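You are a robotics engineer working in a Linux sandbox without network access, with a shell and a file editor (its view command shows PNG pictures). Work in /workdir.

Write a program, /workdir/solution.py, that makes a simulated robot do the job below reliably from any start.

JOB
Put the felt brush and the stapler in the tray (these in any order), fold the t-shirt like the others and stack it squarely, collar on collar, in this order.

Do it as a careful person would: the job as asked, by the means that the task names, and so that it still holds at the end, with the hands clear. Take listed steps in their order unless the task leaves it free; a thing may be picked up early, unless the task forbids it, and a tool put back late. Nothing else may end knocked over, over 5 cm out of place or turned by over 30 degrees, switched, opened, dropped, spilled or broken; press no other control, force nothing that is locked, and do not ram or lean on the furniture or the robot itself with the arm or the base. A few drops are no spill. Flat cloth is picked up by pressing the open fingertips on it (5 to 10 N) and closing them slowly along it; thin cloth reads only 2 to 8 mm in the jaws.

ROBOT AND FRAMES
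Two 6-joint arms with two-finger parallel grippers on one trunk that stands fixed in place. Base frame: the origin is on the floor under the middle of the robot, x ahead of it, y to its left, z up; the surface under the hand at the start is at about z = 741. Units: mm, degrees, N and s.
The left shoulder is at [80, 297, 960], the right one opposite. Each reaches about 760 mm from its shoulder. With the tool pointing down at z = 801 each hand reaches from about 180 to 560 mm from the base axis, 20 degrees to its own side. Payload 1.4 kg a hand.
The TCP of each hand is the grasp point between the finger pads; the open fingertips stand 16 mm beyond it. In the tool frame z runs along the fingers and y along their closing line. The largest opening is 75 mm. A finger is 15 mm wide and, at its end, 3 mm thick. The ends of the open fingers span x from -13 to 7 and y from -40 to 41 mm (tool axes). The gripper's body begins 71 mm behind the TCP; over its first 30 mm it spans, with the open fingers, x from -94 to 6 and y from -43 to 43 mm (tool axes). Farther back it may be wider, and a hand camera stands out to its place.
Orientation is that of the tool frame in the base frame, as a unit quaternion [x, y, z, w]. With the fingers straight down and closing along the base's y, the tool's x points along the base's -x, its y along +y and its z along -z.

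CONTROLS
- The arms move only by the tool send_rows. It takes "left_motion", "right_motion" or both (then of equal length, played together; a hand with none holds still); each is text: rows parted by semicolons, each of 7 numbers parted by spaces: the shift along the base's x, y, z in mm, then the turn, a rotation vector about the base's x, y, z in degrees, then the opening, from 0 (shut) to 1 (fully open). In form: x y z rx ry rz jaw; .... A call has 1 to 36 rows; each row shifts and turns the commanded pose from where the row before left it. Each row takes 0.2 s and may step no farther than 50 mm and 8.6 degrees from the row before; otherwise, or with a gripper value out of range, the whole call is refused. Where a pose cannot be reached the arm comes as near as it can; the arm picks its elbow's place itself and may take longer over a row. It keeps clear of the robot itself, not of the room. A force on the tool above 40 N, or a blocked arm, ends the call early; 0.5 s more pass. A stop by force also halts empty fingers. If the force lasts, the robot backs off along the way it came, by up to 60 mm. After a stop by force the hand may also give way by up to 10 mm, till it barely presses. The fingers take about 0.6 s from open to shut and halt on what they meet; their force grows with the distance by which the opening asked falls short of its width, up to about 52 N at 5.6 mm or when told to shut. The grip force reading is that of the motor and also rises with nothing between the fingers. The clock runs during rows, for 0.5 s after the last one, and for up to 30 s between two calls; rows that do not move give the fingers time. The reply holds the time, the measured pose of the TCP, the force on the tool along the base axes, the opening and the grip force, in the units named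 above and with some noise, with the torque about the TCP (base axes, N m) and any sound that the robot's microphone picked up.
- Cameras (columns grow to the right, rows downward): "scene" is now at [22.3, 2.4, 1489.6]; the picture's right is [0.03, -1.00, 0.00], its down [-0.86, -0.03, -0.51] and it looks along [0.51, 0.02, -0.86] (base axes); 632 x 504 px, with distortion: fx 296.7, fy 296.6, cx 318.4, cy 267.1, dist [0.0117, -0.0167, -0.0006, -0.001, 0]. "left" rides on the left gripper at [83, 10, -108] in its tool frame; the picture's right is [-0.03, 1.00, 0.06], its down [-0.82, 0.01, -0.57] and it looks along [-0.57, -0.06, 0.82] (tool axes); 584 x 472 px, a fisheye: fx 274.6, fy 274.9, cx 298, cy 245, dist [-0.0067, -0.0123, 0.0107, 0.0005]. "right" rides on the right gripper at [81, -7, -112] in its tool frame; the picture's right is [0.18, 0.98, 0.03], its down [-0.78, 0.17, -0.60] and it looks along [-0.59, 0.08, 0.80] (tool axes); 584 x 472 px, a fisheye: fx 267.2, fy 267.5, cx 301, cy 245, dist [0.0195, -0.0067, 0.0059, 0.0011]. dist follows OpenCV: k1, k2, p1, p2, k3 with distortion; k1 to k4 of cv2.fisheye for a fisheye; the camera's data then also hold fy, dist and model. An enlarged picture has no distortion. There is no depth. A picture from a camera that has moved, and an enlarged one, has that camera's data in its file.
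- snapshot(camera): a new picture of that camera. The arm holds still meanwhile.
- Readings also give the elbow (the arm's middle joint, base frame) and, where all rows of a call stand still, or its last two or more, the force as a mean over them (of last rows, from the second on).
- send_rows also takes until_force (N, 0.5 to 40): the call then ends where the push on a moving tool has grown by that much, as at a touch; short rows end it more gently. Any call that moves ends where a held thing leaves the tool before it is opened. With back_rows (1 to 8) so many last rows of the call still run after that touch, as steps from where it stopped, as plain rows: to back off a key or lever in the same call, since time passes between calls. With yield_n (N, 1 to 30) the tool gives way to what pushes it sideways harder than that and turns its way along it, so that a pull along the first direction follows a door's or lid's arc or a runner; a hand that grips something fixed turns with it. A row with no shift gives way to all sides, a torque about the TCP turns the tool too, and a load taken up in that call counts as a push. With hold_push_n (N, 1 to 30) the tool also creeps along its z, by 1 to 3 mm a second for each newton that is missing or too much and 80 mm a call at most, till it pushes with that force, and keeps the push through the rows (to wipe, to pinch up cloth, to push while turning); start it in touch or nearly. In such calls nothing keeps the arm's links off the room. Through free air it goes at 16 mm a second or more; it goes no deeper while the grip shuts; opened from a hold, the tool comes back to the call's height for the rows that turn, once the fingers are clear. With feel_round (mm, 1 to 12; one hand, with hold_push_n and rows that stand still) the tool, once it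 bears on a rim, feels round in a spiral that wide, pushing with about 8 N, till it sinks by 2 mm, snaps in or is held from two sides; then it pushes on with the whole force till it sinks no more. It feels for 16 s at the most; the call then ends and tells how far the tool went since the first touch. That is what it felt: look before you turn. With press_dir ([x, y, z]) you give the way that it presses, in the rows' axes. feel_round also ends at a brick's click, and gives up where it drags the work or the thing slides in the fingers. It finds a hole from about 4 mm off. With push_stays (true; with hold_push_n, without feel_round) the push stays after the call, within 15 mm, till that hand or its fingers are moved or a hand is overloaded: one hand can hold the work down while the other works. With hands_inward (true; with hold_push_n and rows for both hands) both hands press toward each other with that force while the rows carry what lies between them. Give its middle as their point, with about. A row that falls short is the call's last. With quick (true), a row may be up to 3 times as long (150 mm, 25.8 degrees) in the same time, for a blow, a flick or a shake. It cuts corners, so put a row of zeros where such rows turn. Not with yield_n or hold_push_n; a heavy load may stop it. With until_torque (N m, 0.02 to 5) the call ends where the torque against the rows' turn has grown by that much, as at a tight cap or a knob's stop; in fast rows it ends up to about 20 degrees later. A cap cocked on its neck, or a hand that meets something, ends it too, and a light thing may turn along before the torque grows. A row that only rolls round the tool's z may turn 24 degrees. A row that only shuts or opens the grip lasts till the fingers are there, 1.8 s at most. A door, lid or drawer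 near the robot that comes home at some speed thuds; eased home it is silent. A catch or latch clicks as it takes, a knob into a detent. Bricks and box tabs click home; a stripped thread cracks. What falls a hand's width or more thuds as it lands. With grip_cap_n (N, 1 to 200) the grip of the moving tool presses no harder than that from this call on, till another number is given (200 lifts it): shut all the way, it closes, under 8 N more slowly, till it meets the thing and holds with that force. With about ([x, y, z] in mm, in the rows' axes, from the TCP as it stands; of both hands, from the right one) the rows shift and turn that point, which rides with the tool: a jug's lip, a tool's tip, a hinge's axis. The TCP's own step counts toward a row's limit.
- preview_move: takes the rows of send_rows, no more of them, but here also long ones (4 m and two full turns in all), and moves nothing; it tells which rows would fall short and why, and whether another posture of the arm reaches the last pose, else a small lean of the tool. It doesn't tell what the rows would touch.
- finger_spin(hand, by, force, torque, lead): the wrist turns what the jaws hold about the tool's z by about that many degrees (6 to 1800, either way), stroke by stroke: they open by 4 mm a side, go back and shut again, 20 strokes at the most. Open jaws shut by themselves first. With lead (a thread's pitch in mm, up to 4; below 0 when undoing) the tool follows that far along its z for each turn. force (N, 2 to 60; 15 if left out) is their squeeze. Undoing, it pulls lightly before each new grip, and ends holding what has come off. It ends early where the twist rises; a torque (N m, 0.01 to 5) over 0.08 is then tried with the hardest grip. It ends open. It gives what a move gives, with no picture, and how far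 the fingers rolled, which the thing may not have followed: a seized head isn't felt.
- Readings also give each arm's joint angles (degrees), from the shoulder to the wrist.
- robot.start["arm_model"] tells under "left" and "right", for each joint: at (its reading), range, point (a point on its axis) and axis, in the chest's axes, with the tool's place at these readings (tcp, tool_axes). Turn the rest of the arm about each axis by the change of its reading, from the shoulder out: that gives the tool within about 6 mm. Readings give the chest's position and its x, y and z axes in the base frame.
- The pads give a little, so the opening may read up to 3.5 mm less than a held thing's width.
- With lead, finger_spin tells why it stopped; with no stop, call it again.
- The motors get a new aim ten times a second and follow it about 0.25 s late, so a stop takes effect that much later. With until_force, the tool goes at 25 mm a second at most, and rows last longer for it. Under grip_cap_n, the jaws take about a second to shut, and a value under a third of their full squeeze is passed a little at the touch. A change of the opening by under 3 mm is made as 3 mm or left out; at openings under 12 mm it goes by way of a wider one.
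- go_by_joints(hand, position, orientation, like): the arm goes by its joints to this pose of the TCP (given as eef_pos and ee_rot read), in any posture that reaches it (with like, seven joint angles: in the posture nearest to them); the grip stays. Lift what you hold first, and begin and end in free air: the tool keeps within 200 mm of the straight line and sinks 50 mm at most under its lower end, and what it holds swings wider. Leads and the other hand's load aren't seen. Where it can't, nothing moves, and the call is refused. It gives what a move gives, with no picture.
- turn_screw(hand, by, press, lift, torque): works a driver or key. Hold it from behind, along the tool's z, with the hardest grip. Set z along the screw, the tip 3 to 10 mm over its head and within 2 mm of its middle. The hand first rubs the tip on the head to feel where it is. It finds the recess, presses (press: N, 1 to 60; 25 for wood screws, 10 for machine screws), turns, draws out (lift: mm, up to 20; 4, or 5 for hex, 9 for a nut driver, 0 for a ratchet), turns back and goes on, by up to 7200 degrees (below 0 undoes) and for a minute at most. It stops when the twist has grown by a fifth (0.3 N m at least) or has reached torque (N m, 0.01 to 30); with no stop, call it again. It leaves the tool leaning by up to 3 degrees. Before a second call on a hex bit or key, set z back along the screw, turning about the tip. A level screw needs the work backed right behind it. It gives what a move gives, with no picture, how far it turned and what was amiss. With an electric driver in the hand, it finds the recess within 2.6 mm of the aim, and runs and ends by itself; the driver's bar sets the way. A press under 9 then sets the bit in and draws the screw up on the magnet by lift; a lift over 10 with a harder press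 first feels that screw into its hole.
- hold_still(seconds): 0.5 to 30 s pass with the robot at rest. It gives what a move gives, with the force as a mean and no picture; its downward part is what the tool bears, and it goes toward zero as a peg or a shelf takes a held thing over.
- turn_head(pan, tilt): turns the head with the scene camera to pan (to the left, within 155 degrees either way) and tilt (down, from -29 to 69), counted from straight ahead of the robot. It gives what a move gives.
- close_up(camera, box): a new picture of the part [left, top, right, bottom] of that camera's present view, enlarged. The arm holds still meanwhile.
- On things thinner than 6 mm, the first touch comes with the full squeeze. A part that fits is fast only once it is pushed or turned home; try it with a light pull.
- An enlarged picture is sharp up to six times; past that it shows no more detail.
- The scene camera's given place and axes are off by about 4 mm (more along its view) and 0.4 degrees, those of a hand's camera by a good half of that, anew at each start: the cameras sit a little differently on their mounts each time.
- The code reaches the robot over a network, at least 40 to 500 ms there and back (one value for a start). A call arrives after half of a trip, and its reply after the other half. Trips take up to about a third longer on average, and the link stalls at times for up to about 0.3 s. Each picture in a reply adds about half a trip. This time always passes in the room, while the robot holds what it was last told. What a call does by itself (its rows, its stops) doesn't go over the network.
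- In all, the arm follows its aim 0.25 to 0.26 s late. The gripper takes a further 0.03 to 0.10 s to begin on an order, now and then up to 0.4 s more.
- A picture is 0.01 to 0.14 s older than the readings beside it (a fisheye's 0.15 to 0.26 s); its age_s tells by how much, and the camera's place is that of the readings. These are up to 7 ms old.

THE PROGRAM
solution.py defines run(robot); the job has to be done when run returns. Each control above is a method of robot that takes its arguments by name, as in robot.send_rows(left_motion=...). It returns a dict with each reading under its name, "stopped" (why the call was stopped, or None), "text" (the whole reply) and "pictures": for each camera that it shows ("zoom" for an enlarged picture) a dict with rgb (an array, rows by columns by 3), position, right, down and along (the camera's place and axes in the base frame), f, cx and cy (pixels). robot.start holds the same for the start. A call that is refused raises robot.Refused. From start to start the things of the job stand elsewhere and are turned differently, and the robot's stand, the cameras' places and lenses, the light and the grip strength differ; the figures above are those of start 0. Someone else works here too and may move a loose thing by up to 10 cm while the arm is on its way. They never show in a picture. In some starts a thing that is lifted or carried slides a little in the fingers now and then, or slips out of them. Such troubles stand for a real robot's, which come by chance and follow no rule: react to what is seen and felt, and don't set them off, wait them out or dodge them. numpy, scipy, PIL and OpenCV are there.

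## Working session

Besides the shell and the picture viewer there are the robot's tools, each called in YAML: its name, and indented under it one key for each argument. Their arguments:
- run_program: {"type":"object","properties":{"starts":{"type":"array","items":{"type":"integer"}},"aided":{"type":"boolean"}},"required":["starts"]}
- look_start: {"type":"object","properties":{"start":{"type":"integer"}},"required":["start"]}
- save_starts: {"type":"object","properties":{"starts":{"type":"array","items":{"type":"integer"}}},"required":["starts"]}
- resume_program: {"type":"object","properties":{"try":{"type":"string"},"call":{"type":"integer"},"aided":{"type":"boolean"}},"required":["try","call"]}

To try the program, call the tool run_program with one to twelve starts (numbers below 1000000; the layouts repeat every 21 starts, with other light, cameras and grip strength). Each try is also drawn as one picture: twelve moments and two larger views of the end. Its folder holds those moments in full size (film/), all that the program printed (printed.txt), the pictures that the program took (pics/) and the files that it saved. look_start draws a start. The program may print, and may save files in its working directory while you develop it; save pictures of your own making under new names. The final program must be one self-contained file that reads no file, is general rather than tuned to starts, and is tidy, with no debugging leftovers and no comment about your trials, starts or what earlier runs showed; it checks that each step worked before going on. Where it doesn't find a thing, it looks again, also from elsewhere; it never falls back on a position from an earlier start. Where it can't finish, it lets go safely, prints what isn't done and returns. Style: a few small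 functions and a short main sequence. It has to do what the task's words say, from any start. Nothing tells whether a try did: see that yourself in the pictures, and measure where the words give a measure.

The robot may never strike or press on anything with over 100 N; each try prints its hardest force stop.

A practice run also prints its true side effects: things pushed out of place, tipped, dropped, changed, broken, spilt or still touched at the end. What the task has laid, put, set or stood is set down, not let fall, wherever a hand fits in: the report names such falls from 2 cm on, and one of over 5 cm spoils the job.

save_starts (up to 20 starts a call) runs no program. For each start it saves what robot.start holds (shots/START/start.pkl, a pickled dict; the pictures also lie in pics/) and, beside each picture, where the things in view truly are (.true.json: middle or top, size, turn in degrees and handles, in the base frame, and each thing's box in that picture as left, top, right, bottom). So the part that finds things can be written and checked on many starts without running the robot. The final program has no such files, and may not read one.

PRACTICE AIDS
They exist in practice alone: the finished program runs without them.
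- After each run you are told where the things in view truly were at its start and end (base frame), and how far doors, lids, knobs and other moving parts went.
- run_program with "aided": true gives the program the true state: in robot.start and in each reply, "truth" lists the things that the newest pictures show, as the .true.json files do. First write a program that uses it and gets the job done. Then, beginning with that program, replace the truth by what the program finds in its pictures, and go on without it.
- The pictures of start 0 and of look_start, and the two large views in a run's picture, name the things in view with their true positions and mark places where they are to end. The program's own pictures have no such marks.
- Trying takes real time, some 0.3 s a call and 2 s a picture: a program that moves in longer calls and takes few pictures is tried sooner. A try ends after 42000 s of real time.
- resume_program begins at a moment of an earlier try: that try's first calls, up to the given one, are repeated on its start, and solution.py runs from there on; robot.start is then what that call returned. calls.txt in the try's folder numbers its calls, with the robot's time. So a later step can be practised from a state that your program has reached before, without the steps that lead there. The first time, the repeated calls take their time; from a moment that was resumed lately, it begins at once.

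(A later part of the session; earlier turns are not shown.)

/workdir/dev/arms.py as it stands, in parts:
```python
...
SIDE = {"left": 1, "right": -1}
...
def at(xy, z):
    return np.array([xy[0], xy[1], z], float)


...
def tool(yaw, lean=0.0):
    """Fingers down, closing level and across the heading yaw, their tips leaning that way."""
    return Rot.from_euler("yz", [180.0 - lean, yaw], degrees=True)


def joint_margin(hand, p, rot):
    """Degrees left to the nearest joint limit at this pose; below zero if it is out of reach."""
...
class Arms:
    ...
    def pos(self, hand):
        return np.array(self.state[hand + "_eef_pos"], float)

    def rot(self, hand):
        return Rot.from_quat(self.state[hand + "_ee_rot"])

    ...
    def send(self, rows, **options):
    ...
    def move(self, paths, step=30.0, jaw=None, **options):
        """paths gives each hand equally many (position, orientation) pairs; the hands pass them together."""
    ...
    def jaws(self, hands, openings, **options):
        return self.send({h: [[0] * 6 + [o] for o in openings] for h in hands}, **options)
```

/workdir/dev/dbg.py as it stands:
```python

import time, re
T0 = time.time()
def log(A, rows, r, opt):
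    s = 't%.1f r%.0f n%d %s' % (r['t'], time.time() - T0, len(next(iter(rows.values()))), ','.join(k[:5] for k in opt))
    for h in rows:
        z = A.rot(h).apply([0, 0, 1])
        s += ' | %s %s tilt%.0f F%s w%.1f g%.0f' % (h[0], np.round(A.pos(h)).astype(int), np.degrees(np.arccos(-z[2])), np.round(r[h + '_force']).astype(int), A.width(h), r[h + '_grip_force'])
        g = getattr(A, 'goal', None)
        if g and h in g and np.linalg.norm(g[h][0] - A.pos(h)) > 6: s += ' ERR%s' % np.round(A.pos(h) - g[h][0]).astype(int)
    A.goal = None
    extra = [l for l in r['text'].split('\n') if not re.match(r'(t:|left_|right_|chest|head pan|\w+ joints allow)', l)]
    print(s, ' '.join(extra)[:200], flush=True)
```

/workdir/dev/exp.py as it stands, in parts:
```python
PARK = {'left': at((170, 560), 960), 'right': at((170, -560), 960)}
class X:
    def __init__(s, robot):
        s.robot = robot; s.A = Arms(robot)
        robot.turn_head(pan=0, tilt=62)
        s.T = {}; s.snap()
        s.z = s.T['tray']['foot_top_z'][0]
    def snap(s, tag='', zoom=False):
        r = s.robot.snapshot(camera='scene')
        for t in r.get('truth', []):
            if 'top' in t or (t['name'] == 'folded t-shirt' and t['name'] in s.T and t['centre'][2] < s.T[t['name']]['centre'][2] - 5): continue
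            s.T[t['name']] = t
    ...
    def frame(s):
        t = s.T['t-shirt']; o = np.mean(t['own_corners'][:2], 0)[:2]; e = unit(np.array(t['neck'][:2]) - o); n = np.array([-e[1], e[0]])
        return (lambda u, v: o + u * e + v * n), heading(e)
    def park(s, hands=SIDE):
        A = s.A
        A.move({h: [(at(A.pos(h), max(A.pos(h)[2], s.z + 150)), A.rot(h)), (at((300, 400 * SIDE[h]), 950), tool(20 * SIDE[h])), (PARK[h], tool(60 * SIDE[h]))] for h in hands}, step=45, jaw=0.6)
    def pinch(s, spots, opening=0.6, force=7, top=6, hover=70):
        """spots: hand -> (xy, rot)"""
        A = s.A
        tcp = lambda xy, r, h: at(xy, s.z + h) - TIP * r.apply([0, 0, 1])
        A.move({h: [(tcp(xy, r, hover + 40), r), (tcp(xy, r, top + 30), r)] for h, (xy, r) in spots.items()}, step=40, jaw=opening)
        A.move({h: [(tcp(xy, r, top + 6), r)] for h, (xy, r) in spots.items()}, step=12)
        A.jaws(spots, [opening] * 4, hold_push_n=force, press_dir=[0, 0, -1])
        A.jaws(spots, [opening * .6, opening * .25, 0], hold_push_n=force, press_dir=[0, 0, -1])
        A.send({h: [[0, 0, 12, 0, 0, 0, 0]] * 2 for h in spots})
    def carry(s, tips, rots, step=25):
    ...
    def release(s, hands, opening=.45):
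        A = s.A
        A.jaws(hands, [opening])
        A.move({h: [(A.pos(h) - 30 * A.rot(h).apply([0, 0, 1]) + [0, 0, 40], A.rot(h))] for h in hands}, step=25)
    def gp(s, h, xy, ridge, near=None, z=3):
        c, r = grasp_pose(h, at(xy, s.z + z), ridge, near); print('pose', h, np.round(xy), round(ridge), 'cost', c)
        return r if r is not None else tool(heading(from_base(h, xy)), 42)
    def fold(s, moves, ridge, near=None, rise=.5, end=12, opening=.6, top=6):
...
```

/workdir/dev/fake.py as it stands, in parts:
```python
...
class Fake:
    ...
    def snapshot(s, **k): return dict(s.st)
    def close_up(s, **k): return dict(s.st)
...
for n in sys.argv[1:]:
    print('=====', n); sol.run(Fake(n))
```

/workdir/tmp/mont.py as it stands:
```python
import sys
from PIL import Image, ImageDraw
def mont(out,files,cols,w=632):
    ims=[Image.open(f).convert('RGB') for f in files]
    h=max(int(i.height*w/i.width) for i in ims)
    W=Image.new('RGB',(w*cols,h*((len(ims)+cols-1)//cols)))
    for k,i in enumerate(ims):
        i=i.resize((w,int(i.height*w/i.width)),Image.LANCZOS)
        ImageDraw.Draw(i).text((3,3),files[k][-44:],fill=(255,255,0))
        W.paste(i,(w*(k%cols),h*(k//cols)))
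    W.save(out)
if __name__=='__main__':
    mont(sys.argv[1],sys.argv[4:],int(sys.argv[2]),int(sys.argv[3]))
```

run_program:
  starts: [1,10,3,16]
  aided: true

```text
start 1: the program crashed; ended at 16 s after 12 calls; force stops 0; side effects: none; picture: runs/005_start1/film.png
truly, at the start (base frame, mm): felt brush middle [534.0, -300.0, 761.0], turned -70.0 degrees; tray top [372.0, -333.0, 749.0], turned 93.0 degrees; stapler middle [725.0, 380.0, 761.0], turned -60.0 degrees; t-shirt middle [488.0, 68.0, 747.0], its own corners (two of the hem, then the upper outer ends) [[213.0, 228.0, 746.0], [245.0, -136.0, 747.0], [638.0, -194.0, 747.0], [590.0, 353.0, 747.0]], the middle of its top edge [711.0, 88.0, 746.0], 100% lying open; folded t-shirt middle [382.0, 477.0, 775.0], turned -68.0 degrees; folded t-shirt middle [391.0, 490.0, 755.0], turned -70.0 degrees; tray middle [372.0, -333.0, 758.0], turned -87.0 degrees
truly, at the end (base frame, mm): felt brush middle [534.0, -300.0, 761.0], turned -70.0 degrees; tray top [372.0, -333.0, 749.0], turned 93.0 degrees; stapler middle [725.0, 380.0, 761.0], turned -60.0 degrees; t-shirt middle [488.0, 68.0, 747.0], its own corners (two of the hem, then the upper outer ends) [[213.0, 228.0, 746.0], [245.0, -136.0, 747.0], [638.0, -194.0, 747.0], [590.0, 353.0, 747.0]], the middle of its top edge [711.0, 88.0, 746.0], 100% lying open; stapler arm middle [725.0, 378.0, 788.0], turned to -0.0 degrees (shut 0.0, open 9.0); folded t-shirt middle [382.0, 477.0, 775.0], turned -68.0 degrees; folded t-shirt middle [391.0, 490.0, 755.0], turned -70.0 degrees
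truly, parts that move: stapler arm turns from 0 (shut) to 9 (open) degrees: -0 at the start, -0 to -0 on the way, -0 at the end
ther arm; short by 13.0 mm and 1.0 degrees) right hand out of reach, approached as far as the arm can:
t10.4 r8 n9  | l [612 195 870] tilt27 F[-3  1  0] w44.9 g0 ERR[-10   8  99] | r [286 139 862] tilt9 F[-5 -9 -2] w44.9 g0 ERR[ -1 -19  91] left hand out of reach, approached as far as the arm can: row 1 (row 1: the arm would meet the other arm; short by 10.0 mm and 0.0 degrees)
t11.8 r10 n4 hold_,press | l [612 196 857] tilt27 F[ 2 -1  1] w44.9 g0 | r [288 139 851] tilt9 F[4 6 2] w44.9 g0 
t13.3 r11 n3 hold_,press | l [612 196 851] tilt26 F[ 2 -1  0] w0.0 g44 | r [286 140 847] tilt9 F[ 0 -1  1] w0.0 g44 
t14.3 r11 n2  | l [611 197 870] tilt26 F[-2  1  0] w0.0 g44 | r [286 138 862] tilt8 F[-2 -4 -1] w0.0 g45 right hand out of reach, approached as far as the arm can: row 2 (row 2: the arm would meet the other arm; short by 6.0 mm and 0.0 degrees)
## pinched {'centre': [488, 68, 747], 'corners': [[213, 228, 746], [245, -136, 747], [638, -194, 747], [590, 353, 747]], 'top_z': 752, 'own_corners': [[213, 228, 746], [245, -136, 747], [638, -194, 747], [590, 353, 747]], 'lies_open': 1, 'neck': [711, 88, 746]}
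t15.3 r13 n24  | l [616 194 872] tilt26 F[-9  1  0] w0.0 g44 ERR[ 286  -46 -288] | r [287 144 860] tilt8 F[-5 -9  0] w0.0 g44 ERR[ -43  244 -300] left hand out of reach, approached as far as the arm can: row 1 (row 1: the arm would meet the other arm; short by 10.0 mm and 2.0 degrees) right hand out of reach, approached as far as the arm can: r
## up {'centre': [488, 68, 747], 'corners': [[213, 228, 746], [245, -136, 747], [638, -194, 747], [590, 353, 747]], 'top_z': 752, 'own_corners': [[213, 228, 746], [245, -136, 747], [638, -194, 747], [590, 353, 747]], 'lies_open': 1, 'neck': [711, 88, 746]}
Traceback (most recent call last):
  File "solution.py", line 255, in run
    {744: japanese, 740: top_folds, 748: under, 737: flip}[int(s.z)](s)
    ~~~~~~~~~~~~~~~~~~~~~~~~~~~~~~~~~~~~~~~~~~~~~~~~~~~~~~~~~~~~~~~~^^^
  File "solution.py", line 219, in japanese
    s.carry(tips, rots); s.snap('up', True)
                         ~~~~~~^^^^^^^^^^^^
  File "solution.py", line 170, in snap
    b = t['box']; s.robot.close_up(camera='scene', box=[max(0, b[0] - 15), max(0, b[1] - 15), min(631, b[2] + 15), min(503, b[3] + 15)])
        ~^^^^^^^
KeyError: 'box'

start 10: the program crashed; ended at 27 s after 17 calls; force stops 0; side effects: none; picture: runs/005_start10/film.png
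truly, at the start (base frame, mm): felt brush middle [543.0, -346.0, 757.0], turned 172.0 degrees; tray top [339.0, -413.0, 745.0], turned 88.0 degrees; stapler middle [739.0, 298.0, 756.0], turned -154.0 degrees; t-shirt middle [489.0, -9.0, 742.0], its own corners (two of the hem, then the upper outer ends) [[236.0, 182.0, 741.0], [223.0, -182.0, 743.0], [606.0, -288.0, 742.0], [625.0, 261.0, 742.0]], the middle of its top edge [713.0, -17.0, 741.0], 100% lying open; folded t-shirt middle [414.0, 384.0, 771.0], turned -87.0 degrees; folded t-shirt middle [427.0, 391.0, 750.0], turned -90.0 degrees; tray middle [339.0, -413.0, 755.0], turned -92.0 degrees
truly, at the end (base frame, mm): felt brush middle [543.0, -346.0, 757.0], turned 172.0 degrees; tray top [339.0, -413.0, 745.0], turned 88.0 degrees; stapler middle [739.0, 298.0, 756.0], turned -154.0 degrees; t-shirt middle [479.0, -10.0, 743.0], its own corners (two of the hem, then the upper outer ends) [[242.0, 95.0, 758.0], [214.0, -166.0, 742.0], [596.0, -282.0, 742.0], [584.0, 251.0, 742.0]], the middle of its top edge [705.0, -12.0, 741.0], 92% lying open; folded t-shirt middle [414.0, 384.0, 771.0], turned -87.0 degrees; stapler arm middle [737.0, 298.0, 781.0], turned to -0.0 degrees (shut 0.0, open 9.0); folded t-shirt middle [427.0, 391.0, 750.0], turned -90.0 degrees
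truly, parts that move: stapler arm turns from 0 (shut) to 9 (open) degrees: -0 at the start, -0 to -0 on the way, -0 at the end
94 216 755] tilt18 F[-4  1  8] w0.0 g40 | r [296 158 761] tilt7 F[-2 -4  9] w3.9 g20 stops so far: 1
t20.4 r154 n2  | l [594 216 756] tilt18 F[1 0 2] w0.0 g39 | r [296 158 762] tilt7 F[-3 -8  2] w3.9 g19 stops so far: 1
t23.5 r223 n16  | l [564  27 837] tilt27 F[1 0 0] w0.0 g39 ERR[-7 52 71] | r [290  67 786] tilt1 F[ 2  3 -1] w3.9 g20 ERR[-1 13 18] left hand out of reach, approached as far as the arm can: row 12 (row 12: the arm would meet the other arm; short by 19.0 mm and 1.0 degrees) stops so far: 1
## held {'centre': [479, -11, 744], 'corners': [[214, -166, 742], [585, -288, 743], [722, 47, 741], [232, 106, 751]], 'top_z': 778, 'own_corners': [[247, 97, 764], [214, -166, 742], [596, -282, 742], [584, 251, 743]], 'lies_open': 0.92, 'neck': [705, -12, 741]}
t24.6 r240 n1  | l [564  27 836] tilt27 F[ 1 -1 -1] w34.1 g0 | r [289  66 786] tilt1 F[ 0  1 -1] w33.8 g0 stops so far: 1
t25.7 r240 n3  | l [550  28 898] tilt28 F[11 -6  0] w34.1 g0 | r [289  67 842] tilt1 F[ 0  0 -2] w33.8 g0 ERR[  0   0 -15] right hand out of reach, approached as far as the arm can: row 3 (row 3: the arm would meet the other arm; short by 13.0 mm and 0.0 degrees) stops so far: 1
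t27.0 r241 n20  | l [549  30 897] tilt28 F[ 3 -1  0] w45.0 g0 ERR[ 379 -530  -63] | r [289  66 847] tilt1 F[0 0 0] w45.0 g0 ERR[ 119  626 -113] right hand out of reach, approached as far as the arm can: row 1 (row 1: the arm would meet the other arm; short by 18.0 mm and 0.0 degrees) stops so far: 1
## fold1 {'centre': [479, -10, 743], 'corners': [[214, -166, 742], [585, -288, 743], [722, 47, 741], [232, 108, 749]], 'top_z': 769, 'own_corners': [[242, 95, 758], [214, -166, 742], [596, -282, 742], [584, 251, 742]], 'lies_open': 0.92, 'neck': [705, -12, 741]}
Traceback (most recent call last):
  File "solution.py", line 255, in run
    {744: japanese, 740: top_folds, 748: under, 737: flip}[int(s.z)](s)
    ~~~~~~~~~~~~~~~~~~~~~~~~~~~~~~~~~~~~~~~~~~~~~~~~~~~~~~~~~~~~~~~~^^^
  File "solution.py", line 227, in top_folds
    s.park(); s.snap('fold1', True)
              ~~~~~~^^^^^^^^^^^^^^^
  File "solution.py", line 170, in snap
    b = t['box']; s.robot.close_up(camera='scene', box=[max(0, b[0] - 15), max(0, b[1] - 15), min(631, b[2] + 15), min(503, b[3] + 15)])
        ~^^^^^^^
KeyError: 'box'

start 3: the program crashed; ended at 14 s after 12 calls; force stops 0; side effects: none; picture: runs/005_start3/film.png
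truly, at the start (base frame, mm): felt brush middle [545.0, -384.0, 766.0], turned 74.0 degrees; tray top [282.0, -345.0, 753.0], turned 72.0 degrees; stapler middle [709.0, 410.0, 763.0], turned -69.0 degrees; t-shirt middle [456.0, 47.0, 750.0], its own corners (two of the hem, then the upper outer ends) [[217.0, 256.0, 750.0], [179.0, -107.0, 751.0], [553.0, -240.0, 751.0], [612.0, 306.0, 751.0]], the middle of its top edge [679.0, 23.0, 750.0], 100% lying open; folded t-shirt middle [426.0, 479.0, 779.0], turned -97.0 degrees; tray middle [282.0, -345.0, 761.0], turned -108.0 degrees; folded t-shirt middle [435.0, 480.0, 758.0], turned -100.0 degrees
truly, at the end (base frame, mm): felt brush middle [545.0, -384.0, 766.0], turned 74.0 degrees; tray top [282.0, -345.0, 753.0], turned 72.0 degrees; stapler middle [709.0, 410.0, 763.0], turned -69.0 degrees; t-shirt middle [456.0, 47.0, 750.0], its own corners (two of the hem, then the upper outer ends) [[217.0, 256.0, 750.0], [179.0, -107.0, 751.0], [553.0, -240.0, 751.0], [612.0, 306.0, 751.0]], the middle of its top edge [679.0, 23.0, 750.0], 100% lying open; folded t-shirt middle [426.0, 479.0, 779.0], turned -97.0 degrees; tray middle [282.0, -345.0, 761.0], turned -108.0 degrees; folded t-shirt middle [435.0, 480.0, 758.0], turned -100.0 degrees; stapler arm middle [709.0, 409.0, 787.0], turned to -0.0 degrees (shut 0.0, open 9.0)
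truly, parts that move: stapler arm turns from 0 (shut) to 9 (open) degrees: -0 at the start, -0 to -0 on the way, -0 at the end
0.2 r9 n4 hold_,press | l [390 349 899] tilt13 F[0 0 0] w45.1 g0 | r [ 224 -237  908] tilt9 F[0 0 1] w45.1 g0 
t12.0 r10 n3 hold_,press | l [389 349 893] tilt13 F[0 0 0] w0.0 g39 | r [ 223 -238  899] tilt10 F[-1  0  0] w0.0 g39 
t12.9 r11 n2  | l [389 348 915] tilt13 F[ 0  0 -1] w0.0 g40 | r [ 222 -237  921] tilt9 F[ 1  0 -1] w0.0 g39 
UNREACHABLE right [ 226.28513552 -213.37321581  917.8125    ]
UNREACHABLE right [ 230.27027105 -189.44643162  914.225     ]
UNREACHABLE right [ 234.25540657 -165.51964742  910.6375    ]
UNREACHABLE right [ 238.2405421  -141.59286323  907.05      ]
UNREACHABLE right [ 242.22567762 -117.66607904  903.4625    ]
UNREACHABLE right [246.21081314 -93.73929485 899.875     ]
UNREACHABLE right [250.19594867 -69.81251065 896.2875    ]
UNREACHABLE right [254.18108419 -45.88572646 892.7       ]
UNREACHABLE right [258.16621971 -21.95894227 889.1125    ]
UNREACHABLE right [262.15135524   1.96784192 885.525     ]
UNREACHABLE right [266.13649076  25.89462612 881.9375    ]
UNREACHABLE right [270.12162629  49.82141031 878.35      ]
UNREACHABLE right [274.10676181  73.7481945  874.7625    ]
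UNREACHABLE right [278.09189733  97.67497869 871.175     ]
t13.8 r12 n21  | l [402 334 914] tilt13 F[-3  1 -2] w0.0 g40 ERR[-188  301  -39] | r [ 222 -238  921] tilt9 F[ 0  1 -1] w0.0 g39 ERR[ -55 -303  -33] right hand out of reach, approached as far as the arm can: row 1 (row 1: joint 6 at its end (1 is at the shoulder); short by 25.0 mm and 5.0 degrees)
## up {'centre': [456, 47, 750], 'corners': [[217, 256, 750], [179, -107, 751], [553, -240, 751], [612, 306, 751]], 'top_z': 755, 'own_corners': [[217, 256, 750], [179, -107, 751], [553, -240, 751], [612, 306, 751]], 'lies_open': 1, 'neck': [679, 23, 750]}
Traceback (most recent call last):
  File "solution.py", line 255, in run
    {744: japanese, 740: top_folds, 748: under, 737: flip}[int(s.z)](s)
    ~~~~~~~~~~~~~~~~~~~~~~~~~~~~~~~~~~~~~~~~~~~~~~~~~~~~~~~~~~~~~~~~^^^
  File "solution.py", line 238, in under
    s.snap('up', True); s.robot.snapshot(camera='left')
    ~~~~~~^^^^^^^^^^^^
  File "solution.py", line 170, in snap
    b = t['box']; s.robot.close_up(camera='scene', box=[max(0, b[0] - 15), max(0, b[1] - 15), min(631, b[2] + 15), min(503, b[3] + 15)])
        ~^^^^^^^
KeyError: 'box'

start 16: the program crashed; ended at 27 s after 11 calls; force stops 0; side effects: shop tee is still touched; picture: runs/005_start16/film.png
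truly, at the start (base frame, mm): felt brush middle [566.0, -353.0, 754.0], turned -7.0 degrees; tray top [359.0, -362.0, 742.0], turned 94.0 degrees; stapler middle [605.0, 424.0, 754.0], turned -133.0 degrees; t-shirt middle [469.0, 34.0, 740.0], its own corners (two of the hem, then the upper outer ends) [[203.0, 206.0, 739.0], [217.0, -158.0, 740.0], [607.0, -235.0, 740.0], [585.0, 313.0, 740.0]], the middle of its top edge [693.0, 43.0, 739.0], 100% lying open; folded t-shirt middle [347.0, 418.0, 768.0], turned -110.0 degrees; folded t-shirt middle [357.0, 422.0, 748.0], turned -113.0 degrees; tray middle [359.0, -362.0, 751.0], turned -86.0 degrees; stapler arm middle [604.0, 423.0, 781.0], turned to -0.0 degrees (shut 0.0, open 9.0)
truly, at the end (base frame, mm): felt brush middle [566.0, -353.0, 754.0], turned -7.0 degrees; tray top [359.0, -362.0, 742.0], turned 94.0 degrees; stapler middle [605.0, 424.0, 754.0], turned -133.0 degrees; t-shirt middle [270.0, 30.0, 1012.0], its own corners (two of the hem, then the upper outer ends) [[270.0, 190.0, 1182.0], [262.0, -126.0, 1177.0], [268.0, -163.0, 859.0], [308.0, 214.0, 870.0]], the middle of its top edge [233.0, 40.0, 792.0], 13% lying open
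truly, parts that move: stapler arm turns from 0 (shut) to 9 (open) degrees: -0 at the start, -0 to -0 on the way, -0 at the end
  {'centre': [469, 34, 740], 'corners': [[203, 206, 739], [217, -158, 740], [607, -235, 740], [585, 313, 740]], 'top_z': 745, 'own_corners': [[203, 206, 739], [217, -158, 740], [607, -235, 740], [585, 313, 740]], 'lies_open': 1, 'neck': [693, 43, 739]}
t4.7 r4 n12  | l [169 559 959] tilt0 F[-3 -6 -3] w44.9 g0 | r [ 168 -562  960] tilt0 F[ 2 -1  1] w44.9 g0 
## start {'centre': [469, 34, 740], 'corners': [[203, 206, 739], [217, -158, 740], [607, -235, 740], [585, 313, 740]], 'top_z': 745, 'own_corners': [[203, 206, 739], [217, -158, 740], [607, -235, 740], [585, 313, 740]], 'lies_open': 1, 'neck': [693, 43, 739]}
pose left [244. 175.] 92 cost 0.45054194950257626
pose right [ 256. -124.] 92 cost 0.4505419495025649
t10.9 r8 n27  | l [245 175 792] tilt1 F[0 1 1] w44.9 g0 | r [ 255 -122  793] tilt0 F[0 0 2] w44.9 g0 
t12.1 r13 n3  | l [244 177 765] tilt0 F[-1  0  1] w44.9 g0 | r [ 256 -123  762] tilt0 F[ 0 -1  1] w44.9 g0 
t13.6 r34 n4 hold_,press | l [244 178 755] tilt0 F[-1  0  4] w44.9 g0 | r [ 257 -123  755] tilt0 F[ 0 -1  5] w44.9 g0 
t20.5 r203 n3 hold_,press | l [247 178 754] tilt1 F[-2 -1 10] w3.5 g19 | r [ 261 -123  754] tilt1 F[ 0  1 11] w3.9 g21 
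t21.5 r229 n2  | l [244 178 770] tilt1 F[ 0  0 -2] w3.5 g19 | r [ 259 -123  764] tilt0 F[ 1  2 -1] w3.5 g20 
t26.8 r308 n23  | l [ 261  182 1232] tilt47 F[1 0 1] w3.5 g19 | r [ 258 -120 1231] tilt45 F[0 0 0] w3.5 g20 
## up {'centre': [265, 30, 1012], 'corners': [[247, -165, 867], [317, -149, 852], [291, 223, 890], [282, 217, 880]], 'top_z': 1233, 'own_corners': [[270, 190, 1182], [262, -126, 1177], [257, -165, 860], [294, 213, 868]], 'lies_open': 0.13, 'neck': [225, 39, 793]}
Traceback (most recent call last):
  File "solution.py", line 255, in run
    {744: japanese, 740: top_folds, 748: under, 737: flip}[int(s.z)](s)
    ~~~~~~~~~~~~~~~~~~~~~~~~~~~~~~~~~~~~~~~~~~~~~~~~~~~~~~~~~~~~~~~~^^^
  File "solution.py", line 249, in flip
    go([(300, 150), (380, 330), (380, 480), (260, 480)], 90); s.snap('up', True)
                                                              ~~~~~~^^^^^^^^^^^^
  File "solution.py", line 170, in snap
    b = t['box']; s.robot.close_up(camera='scene', box=[max(0, b[0] - 15), max(0, b[1] - 15), min(631, b[2] + 15), min(503, b[3] + 15)])
        ~^^^^^^^
KeyError: 'box'
```

```bash
cd /workdir; for s in 1 10 3 16; do stat -c '%y %n' runs/005_start$s/solution.py runs/005_start$s/film.png; done; grep -v '^##' runs/005_start10/printed.txt | cut -c1-330 | sed -n 5,12p; ls runs/005_start10/pics/*.png runs/005_start16/pics/*.png | tr '\n' ' '
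python3 tmp/mont.py tmp/a.png 3 500 runs/005_start10/pics/0[01][1-9]_left.png runs/005_start10/pics/010_left.png $(ls runs/005_start10/pics/*scene.png | tail -1) $(ls runs/005_start16/pics/*scene.png | tail -1) 2>/dev/null || python3 tmp/mont.py tmp/a.png 3 500 $(ls runs/005_start10/pics/*left.png | tail -1) $(ls runs/005_start10/pics/*right.png | tail -1) $(ls runs/005_start16/pics/*scene.png | tail -1)
```

```text
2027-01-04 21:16:21.997366549 +0000 runs/005_start1/solution.py
1970-01-01 00:00:00.000000000 +0000 runs/005_start1/film.png
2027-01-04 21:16:16.063147993 +0000 runs/005_start10/solution.py
1970-01-01 00:00:00.000000000 +0000 runs/005_start10/film.png
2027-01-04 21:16:18.595420552 +0000 runs/005_start3/solution.py
1970-01-01 00:00:00.000000000 +0000 runs/005_start3/film.png
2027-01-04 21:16:22.837512519 +0000 runs/005_start16/solution.py
1970-01-01 00:00:00.000000000 +0000 runs/005_start16/film.png
pose right [291.  55.] -2 cost 0.0
t9.1 r7 n21  | l [564 230 863] tilt15 F[ 3  0 -1] w45.0 g0 ERR[-19  14  71] | r [289 130 870] tilt8 F[1 0 0] w45.0 g0 ERR[ -4 -26  78] stops so far: 1 stopped in row 20 (left hand): the arm was blocked (arm near the other arm); the commanded pose is now the measured one
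t11.5 r9 n9  | l [584 218 776] tilt16 F[-3  1  2] w45.0 g0 ERR[1 2 9] | r [296 156 774] tilt6 F[-3 -6  0] w45.0 g0 ERR[2 0 6] stops so far: 1
t12.8 r20 n4 hold_,press | l [586 217 766] tilt16 F[-1  0  2] w45.0 g0 | r [295 157 764] tilt6 F[-1  0  1] w45.0 g0 stops so far: 1
t19.4 r134 n3 hold_,press | l [594 216 755] tilt18 F[-4  1  8] w0.0 g40 | r [296 158 761] tilt7 F[-2 -4  9] w3.9 g20 stops so far: 1
t20.4 r154 n2  | l [594 216 756] tilt18 F[1 0 2] w0.0 g39 | r [296 158 762] tilt7 F[-3 -8  2] w3.9 g19 stops so far: 1
t23.5 r223 n16  | l [564  27 837] tilt27 F[1 0 0] w0.0 g39 ERR[-7 52 71] | r [290  67 786] tilt1 F[ 2  3 -1] w3.9 g20 ERR[-1 13 18] left hand out of reach, approached as far as the arm can: row 12 (row 12: the arm would meet the other arm; short by 19.0 mm and 1.0 degrees) stops so far: 1
t24.6 r240 n1  | l [564  27 836] tilt27 F[ 1 -1 -1] w34.1 g0 | r [289  66 786] tilt1 F[ 0  1 -1] w33.8 g0 stops so far: 1
runs/005_start10/pics/000_left.png runs/005_start10/pics/000_right.png runs/005_start10/pics/000_scene.png runs/005_start10/pics/002_scene.png runs/005_start10/pics/004_scene.png runs/005_start10/pics/012_left.png runs/005_start10/pics/013_right.png runs/005_start10/pics/015_scene.png runs/005_start10/pics/019_scene.png runs/005_start16/pics/000_left.png runs/005_start16/pics/000_right.png runs/005_start16/pics/000_scene.png runs/005_start16/pics/002_scene.png runs/005_start16/pics/004_scene.png runs/005_start16/pics/014_scene.png 
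```

View /workdir/tmp/a.png

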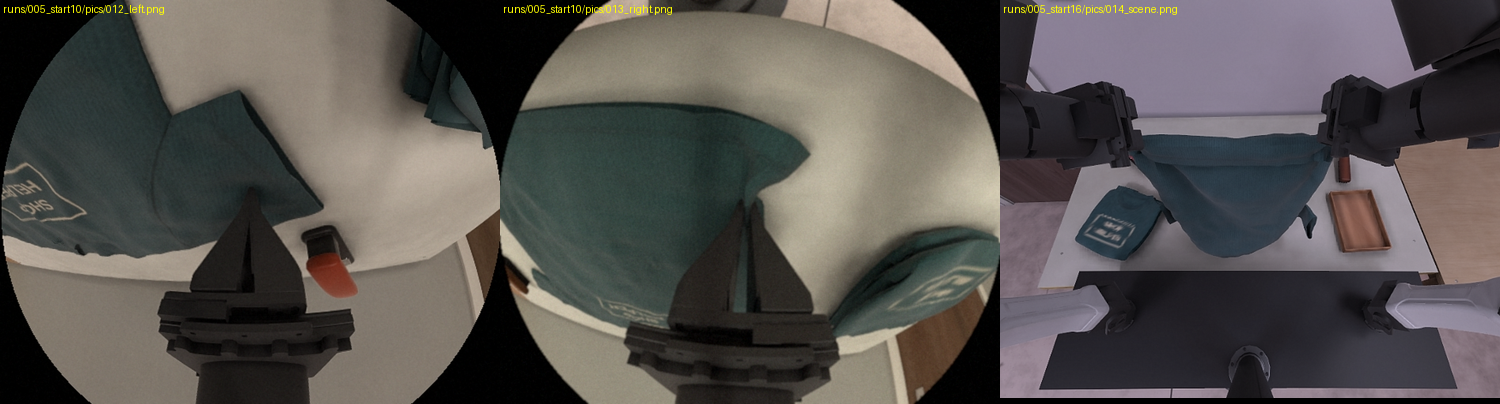

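```bash
cd /workdir; python3 - <<'E'
s=open('dev/dbg.py').read()
s=s.replace("T0 = time.time()","""import os, builtins
T0 = time.time()
REAL = '_start' in os.getcwd()
START = int(re.search(r'_start(\\d+)', os.getcwd()).group(1)) if REAL else None
if REAL:
    LOG = open('log.txt', 'w')
    def print(*a, **k): builtins.print(*a, file=LOG, flush=True)""")
s=s.replace("""    print(s, ' '.join(extra)[:200], flush=True)""","""    print(s, re.sub(r'stops so far: \\d+|out of reach, approached as far as the arm can', '', ' '.join(extra))[:200], flush=True)""")
open('dev/dbg.py','w').write(s)
s=open('dev/fake.py').read()
s=s.replace("sol.run(Fake(n))","sol.START = int(n); sol.run(Fake(int(n) % 21))")
open('dev/fake.py','w').write(s)
s=open('dev/exp.py').read()
s=s.replace("""            b = t['box']; s.robot.close_up(camera='scene', box=[max(0, b[0] - 15), max(0, b[1] - 15), min(631, b[2] + 15), min(503, b[3] + 15)])""",
"""            c = r['pictures']['scene']; P = np.array(t['corners'] + t['own_corners'] + [t['neck']]) - c['position']
            uv = np.stack([P @ c['right'], P @ c['down']], 1) / (P @ c['along'])[:, None] * c['f'] + [c['cx'], c['cy']]
            s.robot.close_up(camera='scene', box=[int(v) for v in [*np.maximum(uv.min(0) - 25, 0), *np.minimum(uv.max(0) + 25, [631, 503])]])""")
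s=s.replace("""        A.move({h: [(tcp(xy, r, top + 6), r)] for h, (xy, r) in spots.items()}, step=12)
        A.jaws(spots, [opening] * 4, hold_push_n=force, press_dir=[0, 0, -1])
        A.jaws(spots, [opening * .6, opening * .25, 0], hold_push_n=force, press_dir=[0, 0, -1])
        A.send({h: [[0, 0, 12, 0, 0, 0, 0]] * 2 for h in spots})""",
"""        A.move({h: [(tcp(xy, r, top - 8), r)] for h, (xy, r) in spots.items()}, step=14)
        for _ in range(4):
            A.jaws(spots, [opening] * 4, hold_push_n=force, press_dir=[0, 0, -1])
            if all(A.state[h + '_force'][2] > force * .6 for h in spots): break
        if s.fast:
            A.send({h: [[0, 0, -.3, 0, 0, 0, o] for o in [*np.linspace(opening, 0, 9)[1:], 0]] for h in spots})
        else:
            A.jaws(spots, [0], hold_push_n=force, press_dir=[0, 0, -1])
        A.send({h: [[0, 0, 16, 0, 0, 0, 0]] * 2 for h in spots})""")
s=s.replace("class X:\n","class X:\n    fast = True\n")
s=s.replace("""        A.move({h: [(tcp(xy, r, hover + 40), r), (tcp(xy, r, top + 30), r)] for h, (xy, r) in spots.items()}, step=40, jaw=opening)""",
"""        via = lambda h: (at((320, 350 * SIDE[h]), 930), tool(0)) if A.pos(h)[0] < 200 else (A.pos(h), A.rot(h))
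        A.move({h: [via(h), (tcp(xy, r, hover + 20), r), (tcp(xy, r, top + 30), r)] for h, (xy, r) in spots.items()}, step=40, jaw=opening)""")
open('dev/exp.py','w').write(s)
E
cat > dev/e2.py <<'E'

def flip_hem(s, ridge, u, v):
    P, a = s.frame()
    p = {h: P(u, v * SIDE[h]) for h in SIDE}
    s.pinch({h: (p[h], s.gp(h, p[h], a - ridge * SIDE[h], near=-ridge * SIDE[h])) for h in SIDE})
    c = P(250, 0)[1]; w = v - 22 * np.cos(np.radians(ridge))
    def go(path, yaw):
        s.carry({h: [at((x, c + w * SIDE[h]), z) for x, z in path] for h in SIDE}, {h: [tool(-yaw * SIDE[h])] * len(path) for h in SIDE}, step=35)
    go([(300, 150), (340, 330), (300, 470), (230, 470)], ridge); s.snap('up'); s.robot.snapshot(camera='left')
    go([(240, 430), (400, 240), (600, 70), (660, 25)], ridge); s.snap('down')
    s.release(SIDE); s.park(); s.snap('end', True)

def flip_top(s, ridge, u, v):
    P, a = s.frame()
    p = {h: P(u, v * SIDE[h]) for h in SIDE}
    r = {h: s.gp(h, p[h], a - ridge * SIDE[h], near=-ridge * SIDE[h]) for h in SIDE}
    s.pinch({h: (p[h], r[h]) for h in SIDE})
    for h in SIDE: s.robot.snapshot(camera=h)
    c = P(250, 0)[1]; w = v - 22 * np.cos(np.radians(ridge))
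    def go(path, yaw):
        s.carry({h: [at((x, c + w * SIDE[h]), z) for x, z in path] for h in SIDE}, {h: [tool(-yaw * SIDE[h])] * len(path) for h in SIDE}, step=35)
    go([(600, 120), (600, 300), (640, u + 25), (690, u + 25)], ridge); s.snap('up'); s.robot.snapshot(camera='left')
    go([(690, u - 30), (540, 220), (340, 60), (650 - u, 25)], ridge); s.snap('down')
    s.release(SIDE); s.park(); s.snap('end', True)

def folds(s, order, uh, opening):
    P, a = s.frame()
    for part in order:
        if part == 'hem':
            s.fold({h: (P(uh, 160 * SIDE[h]), P(uh, 68 * SIDE[h])) for h in SIDE}, a, opening=opening, rise=.6)
        else:
            h = {'l': 'left', 'r': 'right'}[part[0]]; g = SIDE[h]
            if part[1] == 's': s.fold({h: (P(345, 228 * g), P(345, 0 * g))}, a + 25 * g, opening=opening)
            else: s.fold({h: (P(uh, 160 * g), P(uh, 65 * g))}, a, opening=opening, rise=.6)
            if part[2:]: continue
        s.park(); s.snap(part, True)
    t = s.T['t-shirt']
    s.fold({h: (P(35, 80 * SIDE[h]), P(440, 80 * SIDE[h])) for h in SIDE}, a, top=15, end=30)
    s.park(); s.snap('half', True)
    carry(s, P(275, 0), a)

def carry(s, p, a):
    h = 'left'
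    s.pinch({h: (p, s.gp(h, p, a - 90, near=-90))}, opening=1.0, top=20, force=9)
    s.robot.snapshot(camera=h)
    t = s.T['folded t-shirt']; b = t['yaw'] + 90; e = np.array([np.cos(np.radians(b)), np.sin(np.radians(b))]); c = np.array(t['centre'][:2])
    s.carry({h: [at(p + [40, 0], 130), at(p + [100, 0], 300)]}, {h: [tool(a - 90)] * 2}); s.snap('hang'); s.robot.snapshot(camera='right')
    s.carry({h: [at(c + 110 * e, 300)]}, {h: [tool(b - 90)]}); s.snap('over')
    s.carry({h: [at(c + d * e, 42 + z) for d, z in [(100, 200), (20, 140), (-60, 70), (-100, 25)]]}, {h: [tool(b - 90 + k) for k in (0, 5, 15, 25)]})
    s.release([h], .7); s.park(); s.snap('end', True)

def probe(s):
    import pickle
    A = s.A; rng = np.random.default_rng(1); out = []
    A.move({h: [(at((330, 330 * SIDE[h]), 900), tool(0))] for h in SIDE})
    for i in range(500):
        goals = {}
        body = i % 3 == 0
        mid = np.array([rng.uniform(250, 550), rng.uniform(-150, 150), rng.uniform(760, 900)])
        for h in SIDE:
            while True:
                p = mid + rng.uniform(-1, 1, 3) * [150, 60, 40]
                if body: p = np.array([rng.uniform(100, 200), SIDE[h] * rng.uniform(80, 560), rng.uniform(755, 900)])
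                r = tool(rng.uniform(-100, 100), rng.uniform(-20, 40))
                if joint_margin(h, p, r) > 5: break
                mid[0] -= .5
            goals[h] = (p, r)
        n = 36; rows = {h: np.r_[(p - A.pos(h)) / n, (r * A.rot(h).inv()).as_rotvec(degrees=True) / n, .6] for h, (p, r) in goals.items()}
        r = s.robot.preview_move(**{h + '_motion': ';'.join([' '.join('%.3f' % v for v in rows[h])] * n) for h in SIDE})
        out.append((rows, r['text']))
    pickle.dump(({h: (A.pos(h), A.rot(h).as_quat()) for h in SIDE}, out), open('probe.pkl', 'wb'))

def run(robot):
    s = X(robot); s.park(); s.snap('start')
    s.fast = START not in (37, 52)
    {16: lambda: flip_hem(s, 90, 28, 155), 37: lambda: flip_hem(s, 45, 30, 152), 58: lambda: flip_hem(s, 0, 20, 157),
     3: lambda: flip_top(s, 20, 432, 160), 24: lambda: flip_top(s, 20, 395, 220), 45: lambda: flip_top(s, 20, 455, 110),
     10: lambda: folds(s, ['ls.', 'lh', 'rs.', 'rh'], 100, .6), 31: lambda: folds(s, ['lh.', 'ls', 'rh.', 'rs'], 130, .6),
     52: lambda: folds(s, ['ls', 'rs', 'hem'], 60, .6), 14: lambda: folds(s, ['ls.', 'lh', 'rs.', 'rh'], 60, .45),
     0: lambda: probe(s)}[START]()
E
cat dev/arms.py dev/dbg.py dev/exp.py dev/e2.py > solution.py; python3 dev/fake.py 16 37 58 3 24 45 10 31 52 | grep -E 'UNRE|pose|==|Err' | cut -c1-170 | uniq | awk '/UNRE/{n++; if(n>2) next} !/UNRE/{n=0} {print}'
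```

```text
===== 16
pose left [232. 180.] -88 cost 0.4505419495025649
pose right [ 244. -130.] 92 cost 0.4505419495025649
===== 37
pose left [234. 177.] -43 cost 4.95054194950257
pose right [ 246. -127.] 47 cost 0.4505419495025706
===== 58
pose left [224. 182.] 2 cost 10.95054194950257
pose right [ 236. -132.] 2 cost 7.95054194950257
===== 3
pose left [645. 188.] -26 cost 14.722259519945869
pose right [ 611. -131.] 14 cost 13.222259519945869
===== 24
pose left [614. 251.] -26 cost 10.222259519945869
pose right [ 567. -186.] 14 cost 7.222259519945868
===== 45
pose left [662. 135.] -26 cost 17.72225951994587
pose right [639. -83.] 14 cost 17.72225951994587
UNREACHABLE left [ 690.          137.21172906 1244.        ]
UNREACHABLE right [ 690.          -41.44179563 1244.        ]
===== 10
pose left [582. 216.] 23 cost 12.43019659367834
pose left [574. -12.] 23 cost 21.0
pose left [335. 156.] -2 cost 5.111189521443089
pose left [332.  61.] -2 cost 0.0
pose right [ 566. -240.] -27 cost 11.254892104863671
pose right [574. -12.] -27 cost 19.5
pose right [ 324. -163.] -2 cost 5.877114306623878
pose right [327. -68.] -2 cost 0.0
pose left [267.  79.] -2 cost 8.971187476053137
pose right [262. -81.] -2 cost 11.369917526455152
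pose left [672.  64.] -2 cost 21.0
pose right [666. -95.] -2 cost 19.5
pose left [504. -10.] -92 cost 9.402741331823972
===== 31
pose left [365. 155.] -2 cost 4.671809682471047
pose left [362.  60.] -2 cost 0.0
pose left [582. 216.] 23 cost 12.43019659367834
pose left [574. -12.] 23 cost 21.0
pose right [ 354. -164.] -2 cost 5.35558037878335
pose right [357. -70.] -2 cost 0.0
pose right [ 566. -240.] -27 cost 11.254892104863671
pose right [574. -12.] -27 cost 19.5
pose left [267.  79.] -2 cost 8.971187476053137
pose right [262. -81.] -2 cost 11.369917526455152
pose left [672.  64.] -2 cost 21.0
pose right [666. -95.] -2 cost 19.5
pose left [504. -10.] -92 cost 9.402741331823972
===== 52
pose left [582. 216.] 23 cost 12.43019659367834
pose left [574. -12.] 23 cost 21.0
pose right [ 566. -240.] -27 cost 11.254892104863671
pose right [574. -12.] -27 cost 19.5
pose left [295. 158.] -2 cost 5.831354932303367
pose right [ 284. -162.] -2 cost 6.733235337856531
pose left [292.  66.] -2 cost 0.0
pose right [287. -70.] -2 cost 0.0
pose left [267.  79.] -2 cost 8.971187476053137
pose right [262. -81.] -2 cost 11.369917526455152
pose left [672.  64.] -2 cost 21.0
pose right [666. -95.] -2 cost 19.5
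pose left [504. -10.] -92 cost 9.402741331823972
```

```bash
cd /workdir; sed -i 's/(640, u + 25), (690, u + 25)\]/(620, u + 25), (690 if u < 440 else 650, u + 20)]/; s/go(\[(690, u - 30)/go([(690 if u < 440 else 670, u - 30)/' dev/e2.py; cat dev/arms.py dev/dbg.py dev/exp.py dev/e2.py > solution.py; python3 dev/fake.py 3 24 45 | grep -E 'UNRE|==|Err'
```

```text
===== 3
===== 24
===== 45
UNREACHABLE right [195.         -41.44179563 789.        ]
UNREACHABLE right [195.         -41.44179563 789.        ]
```

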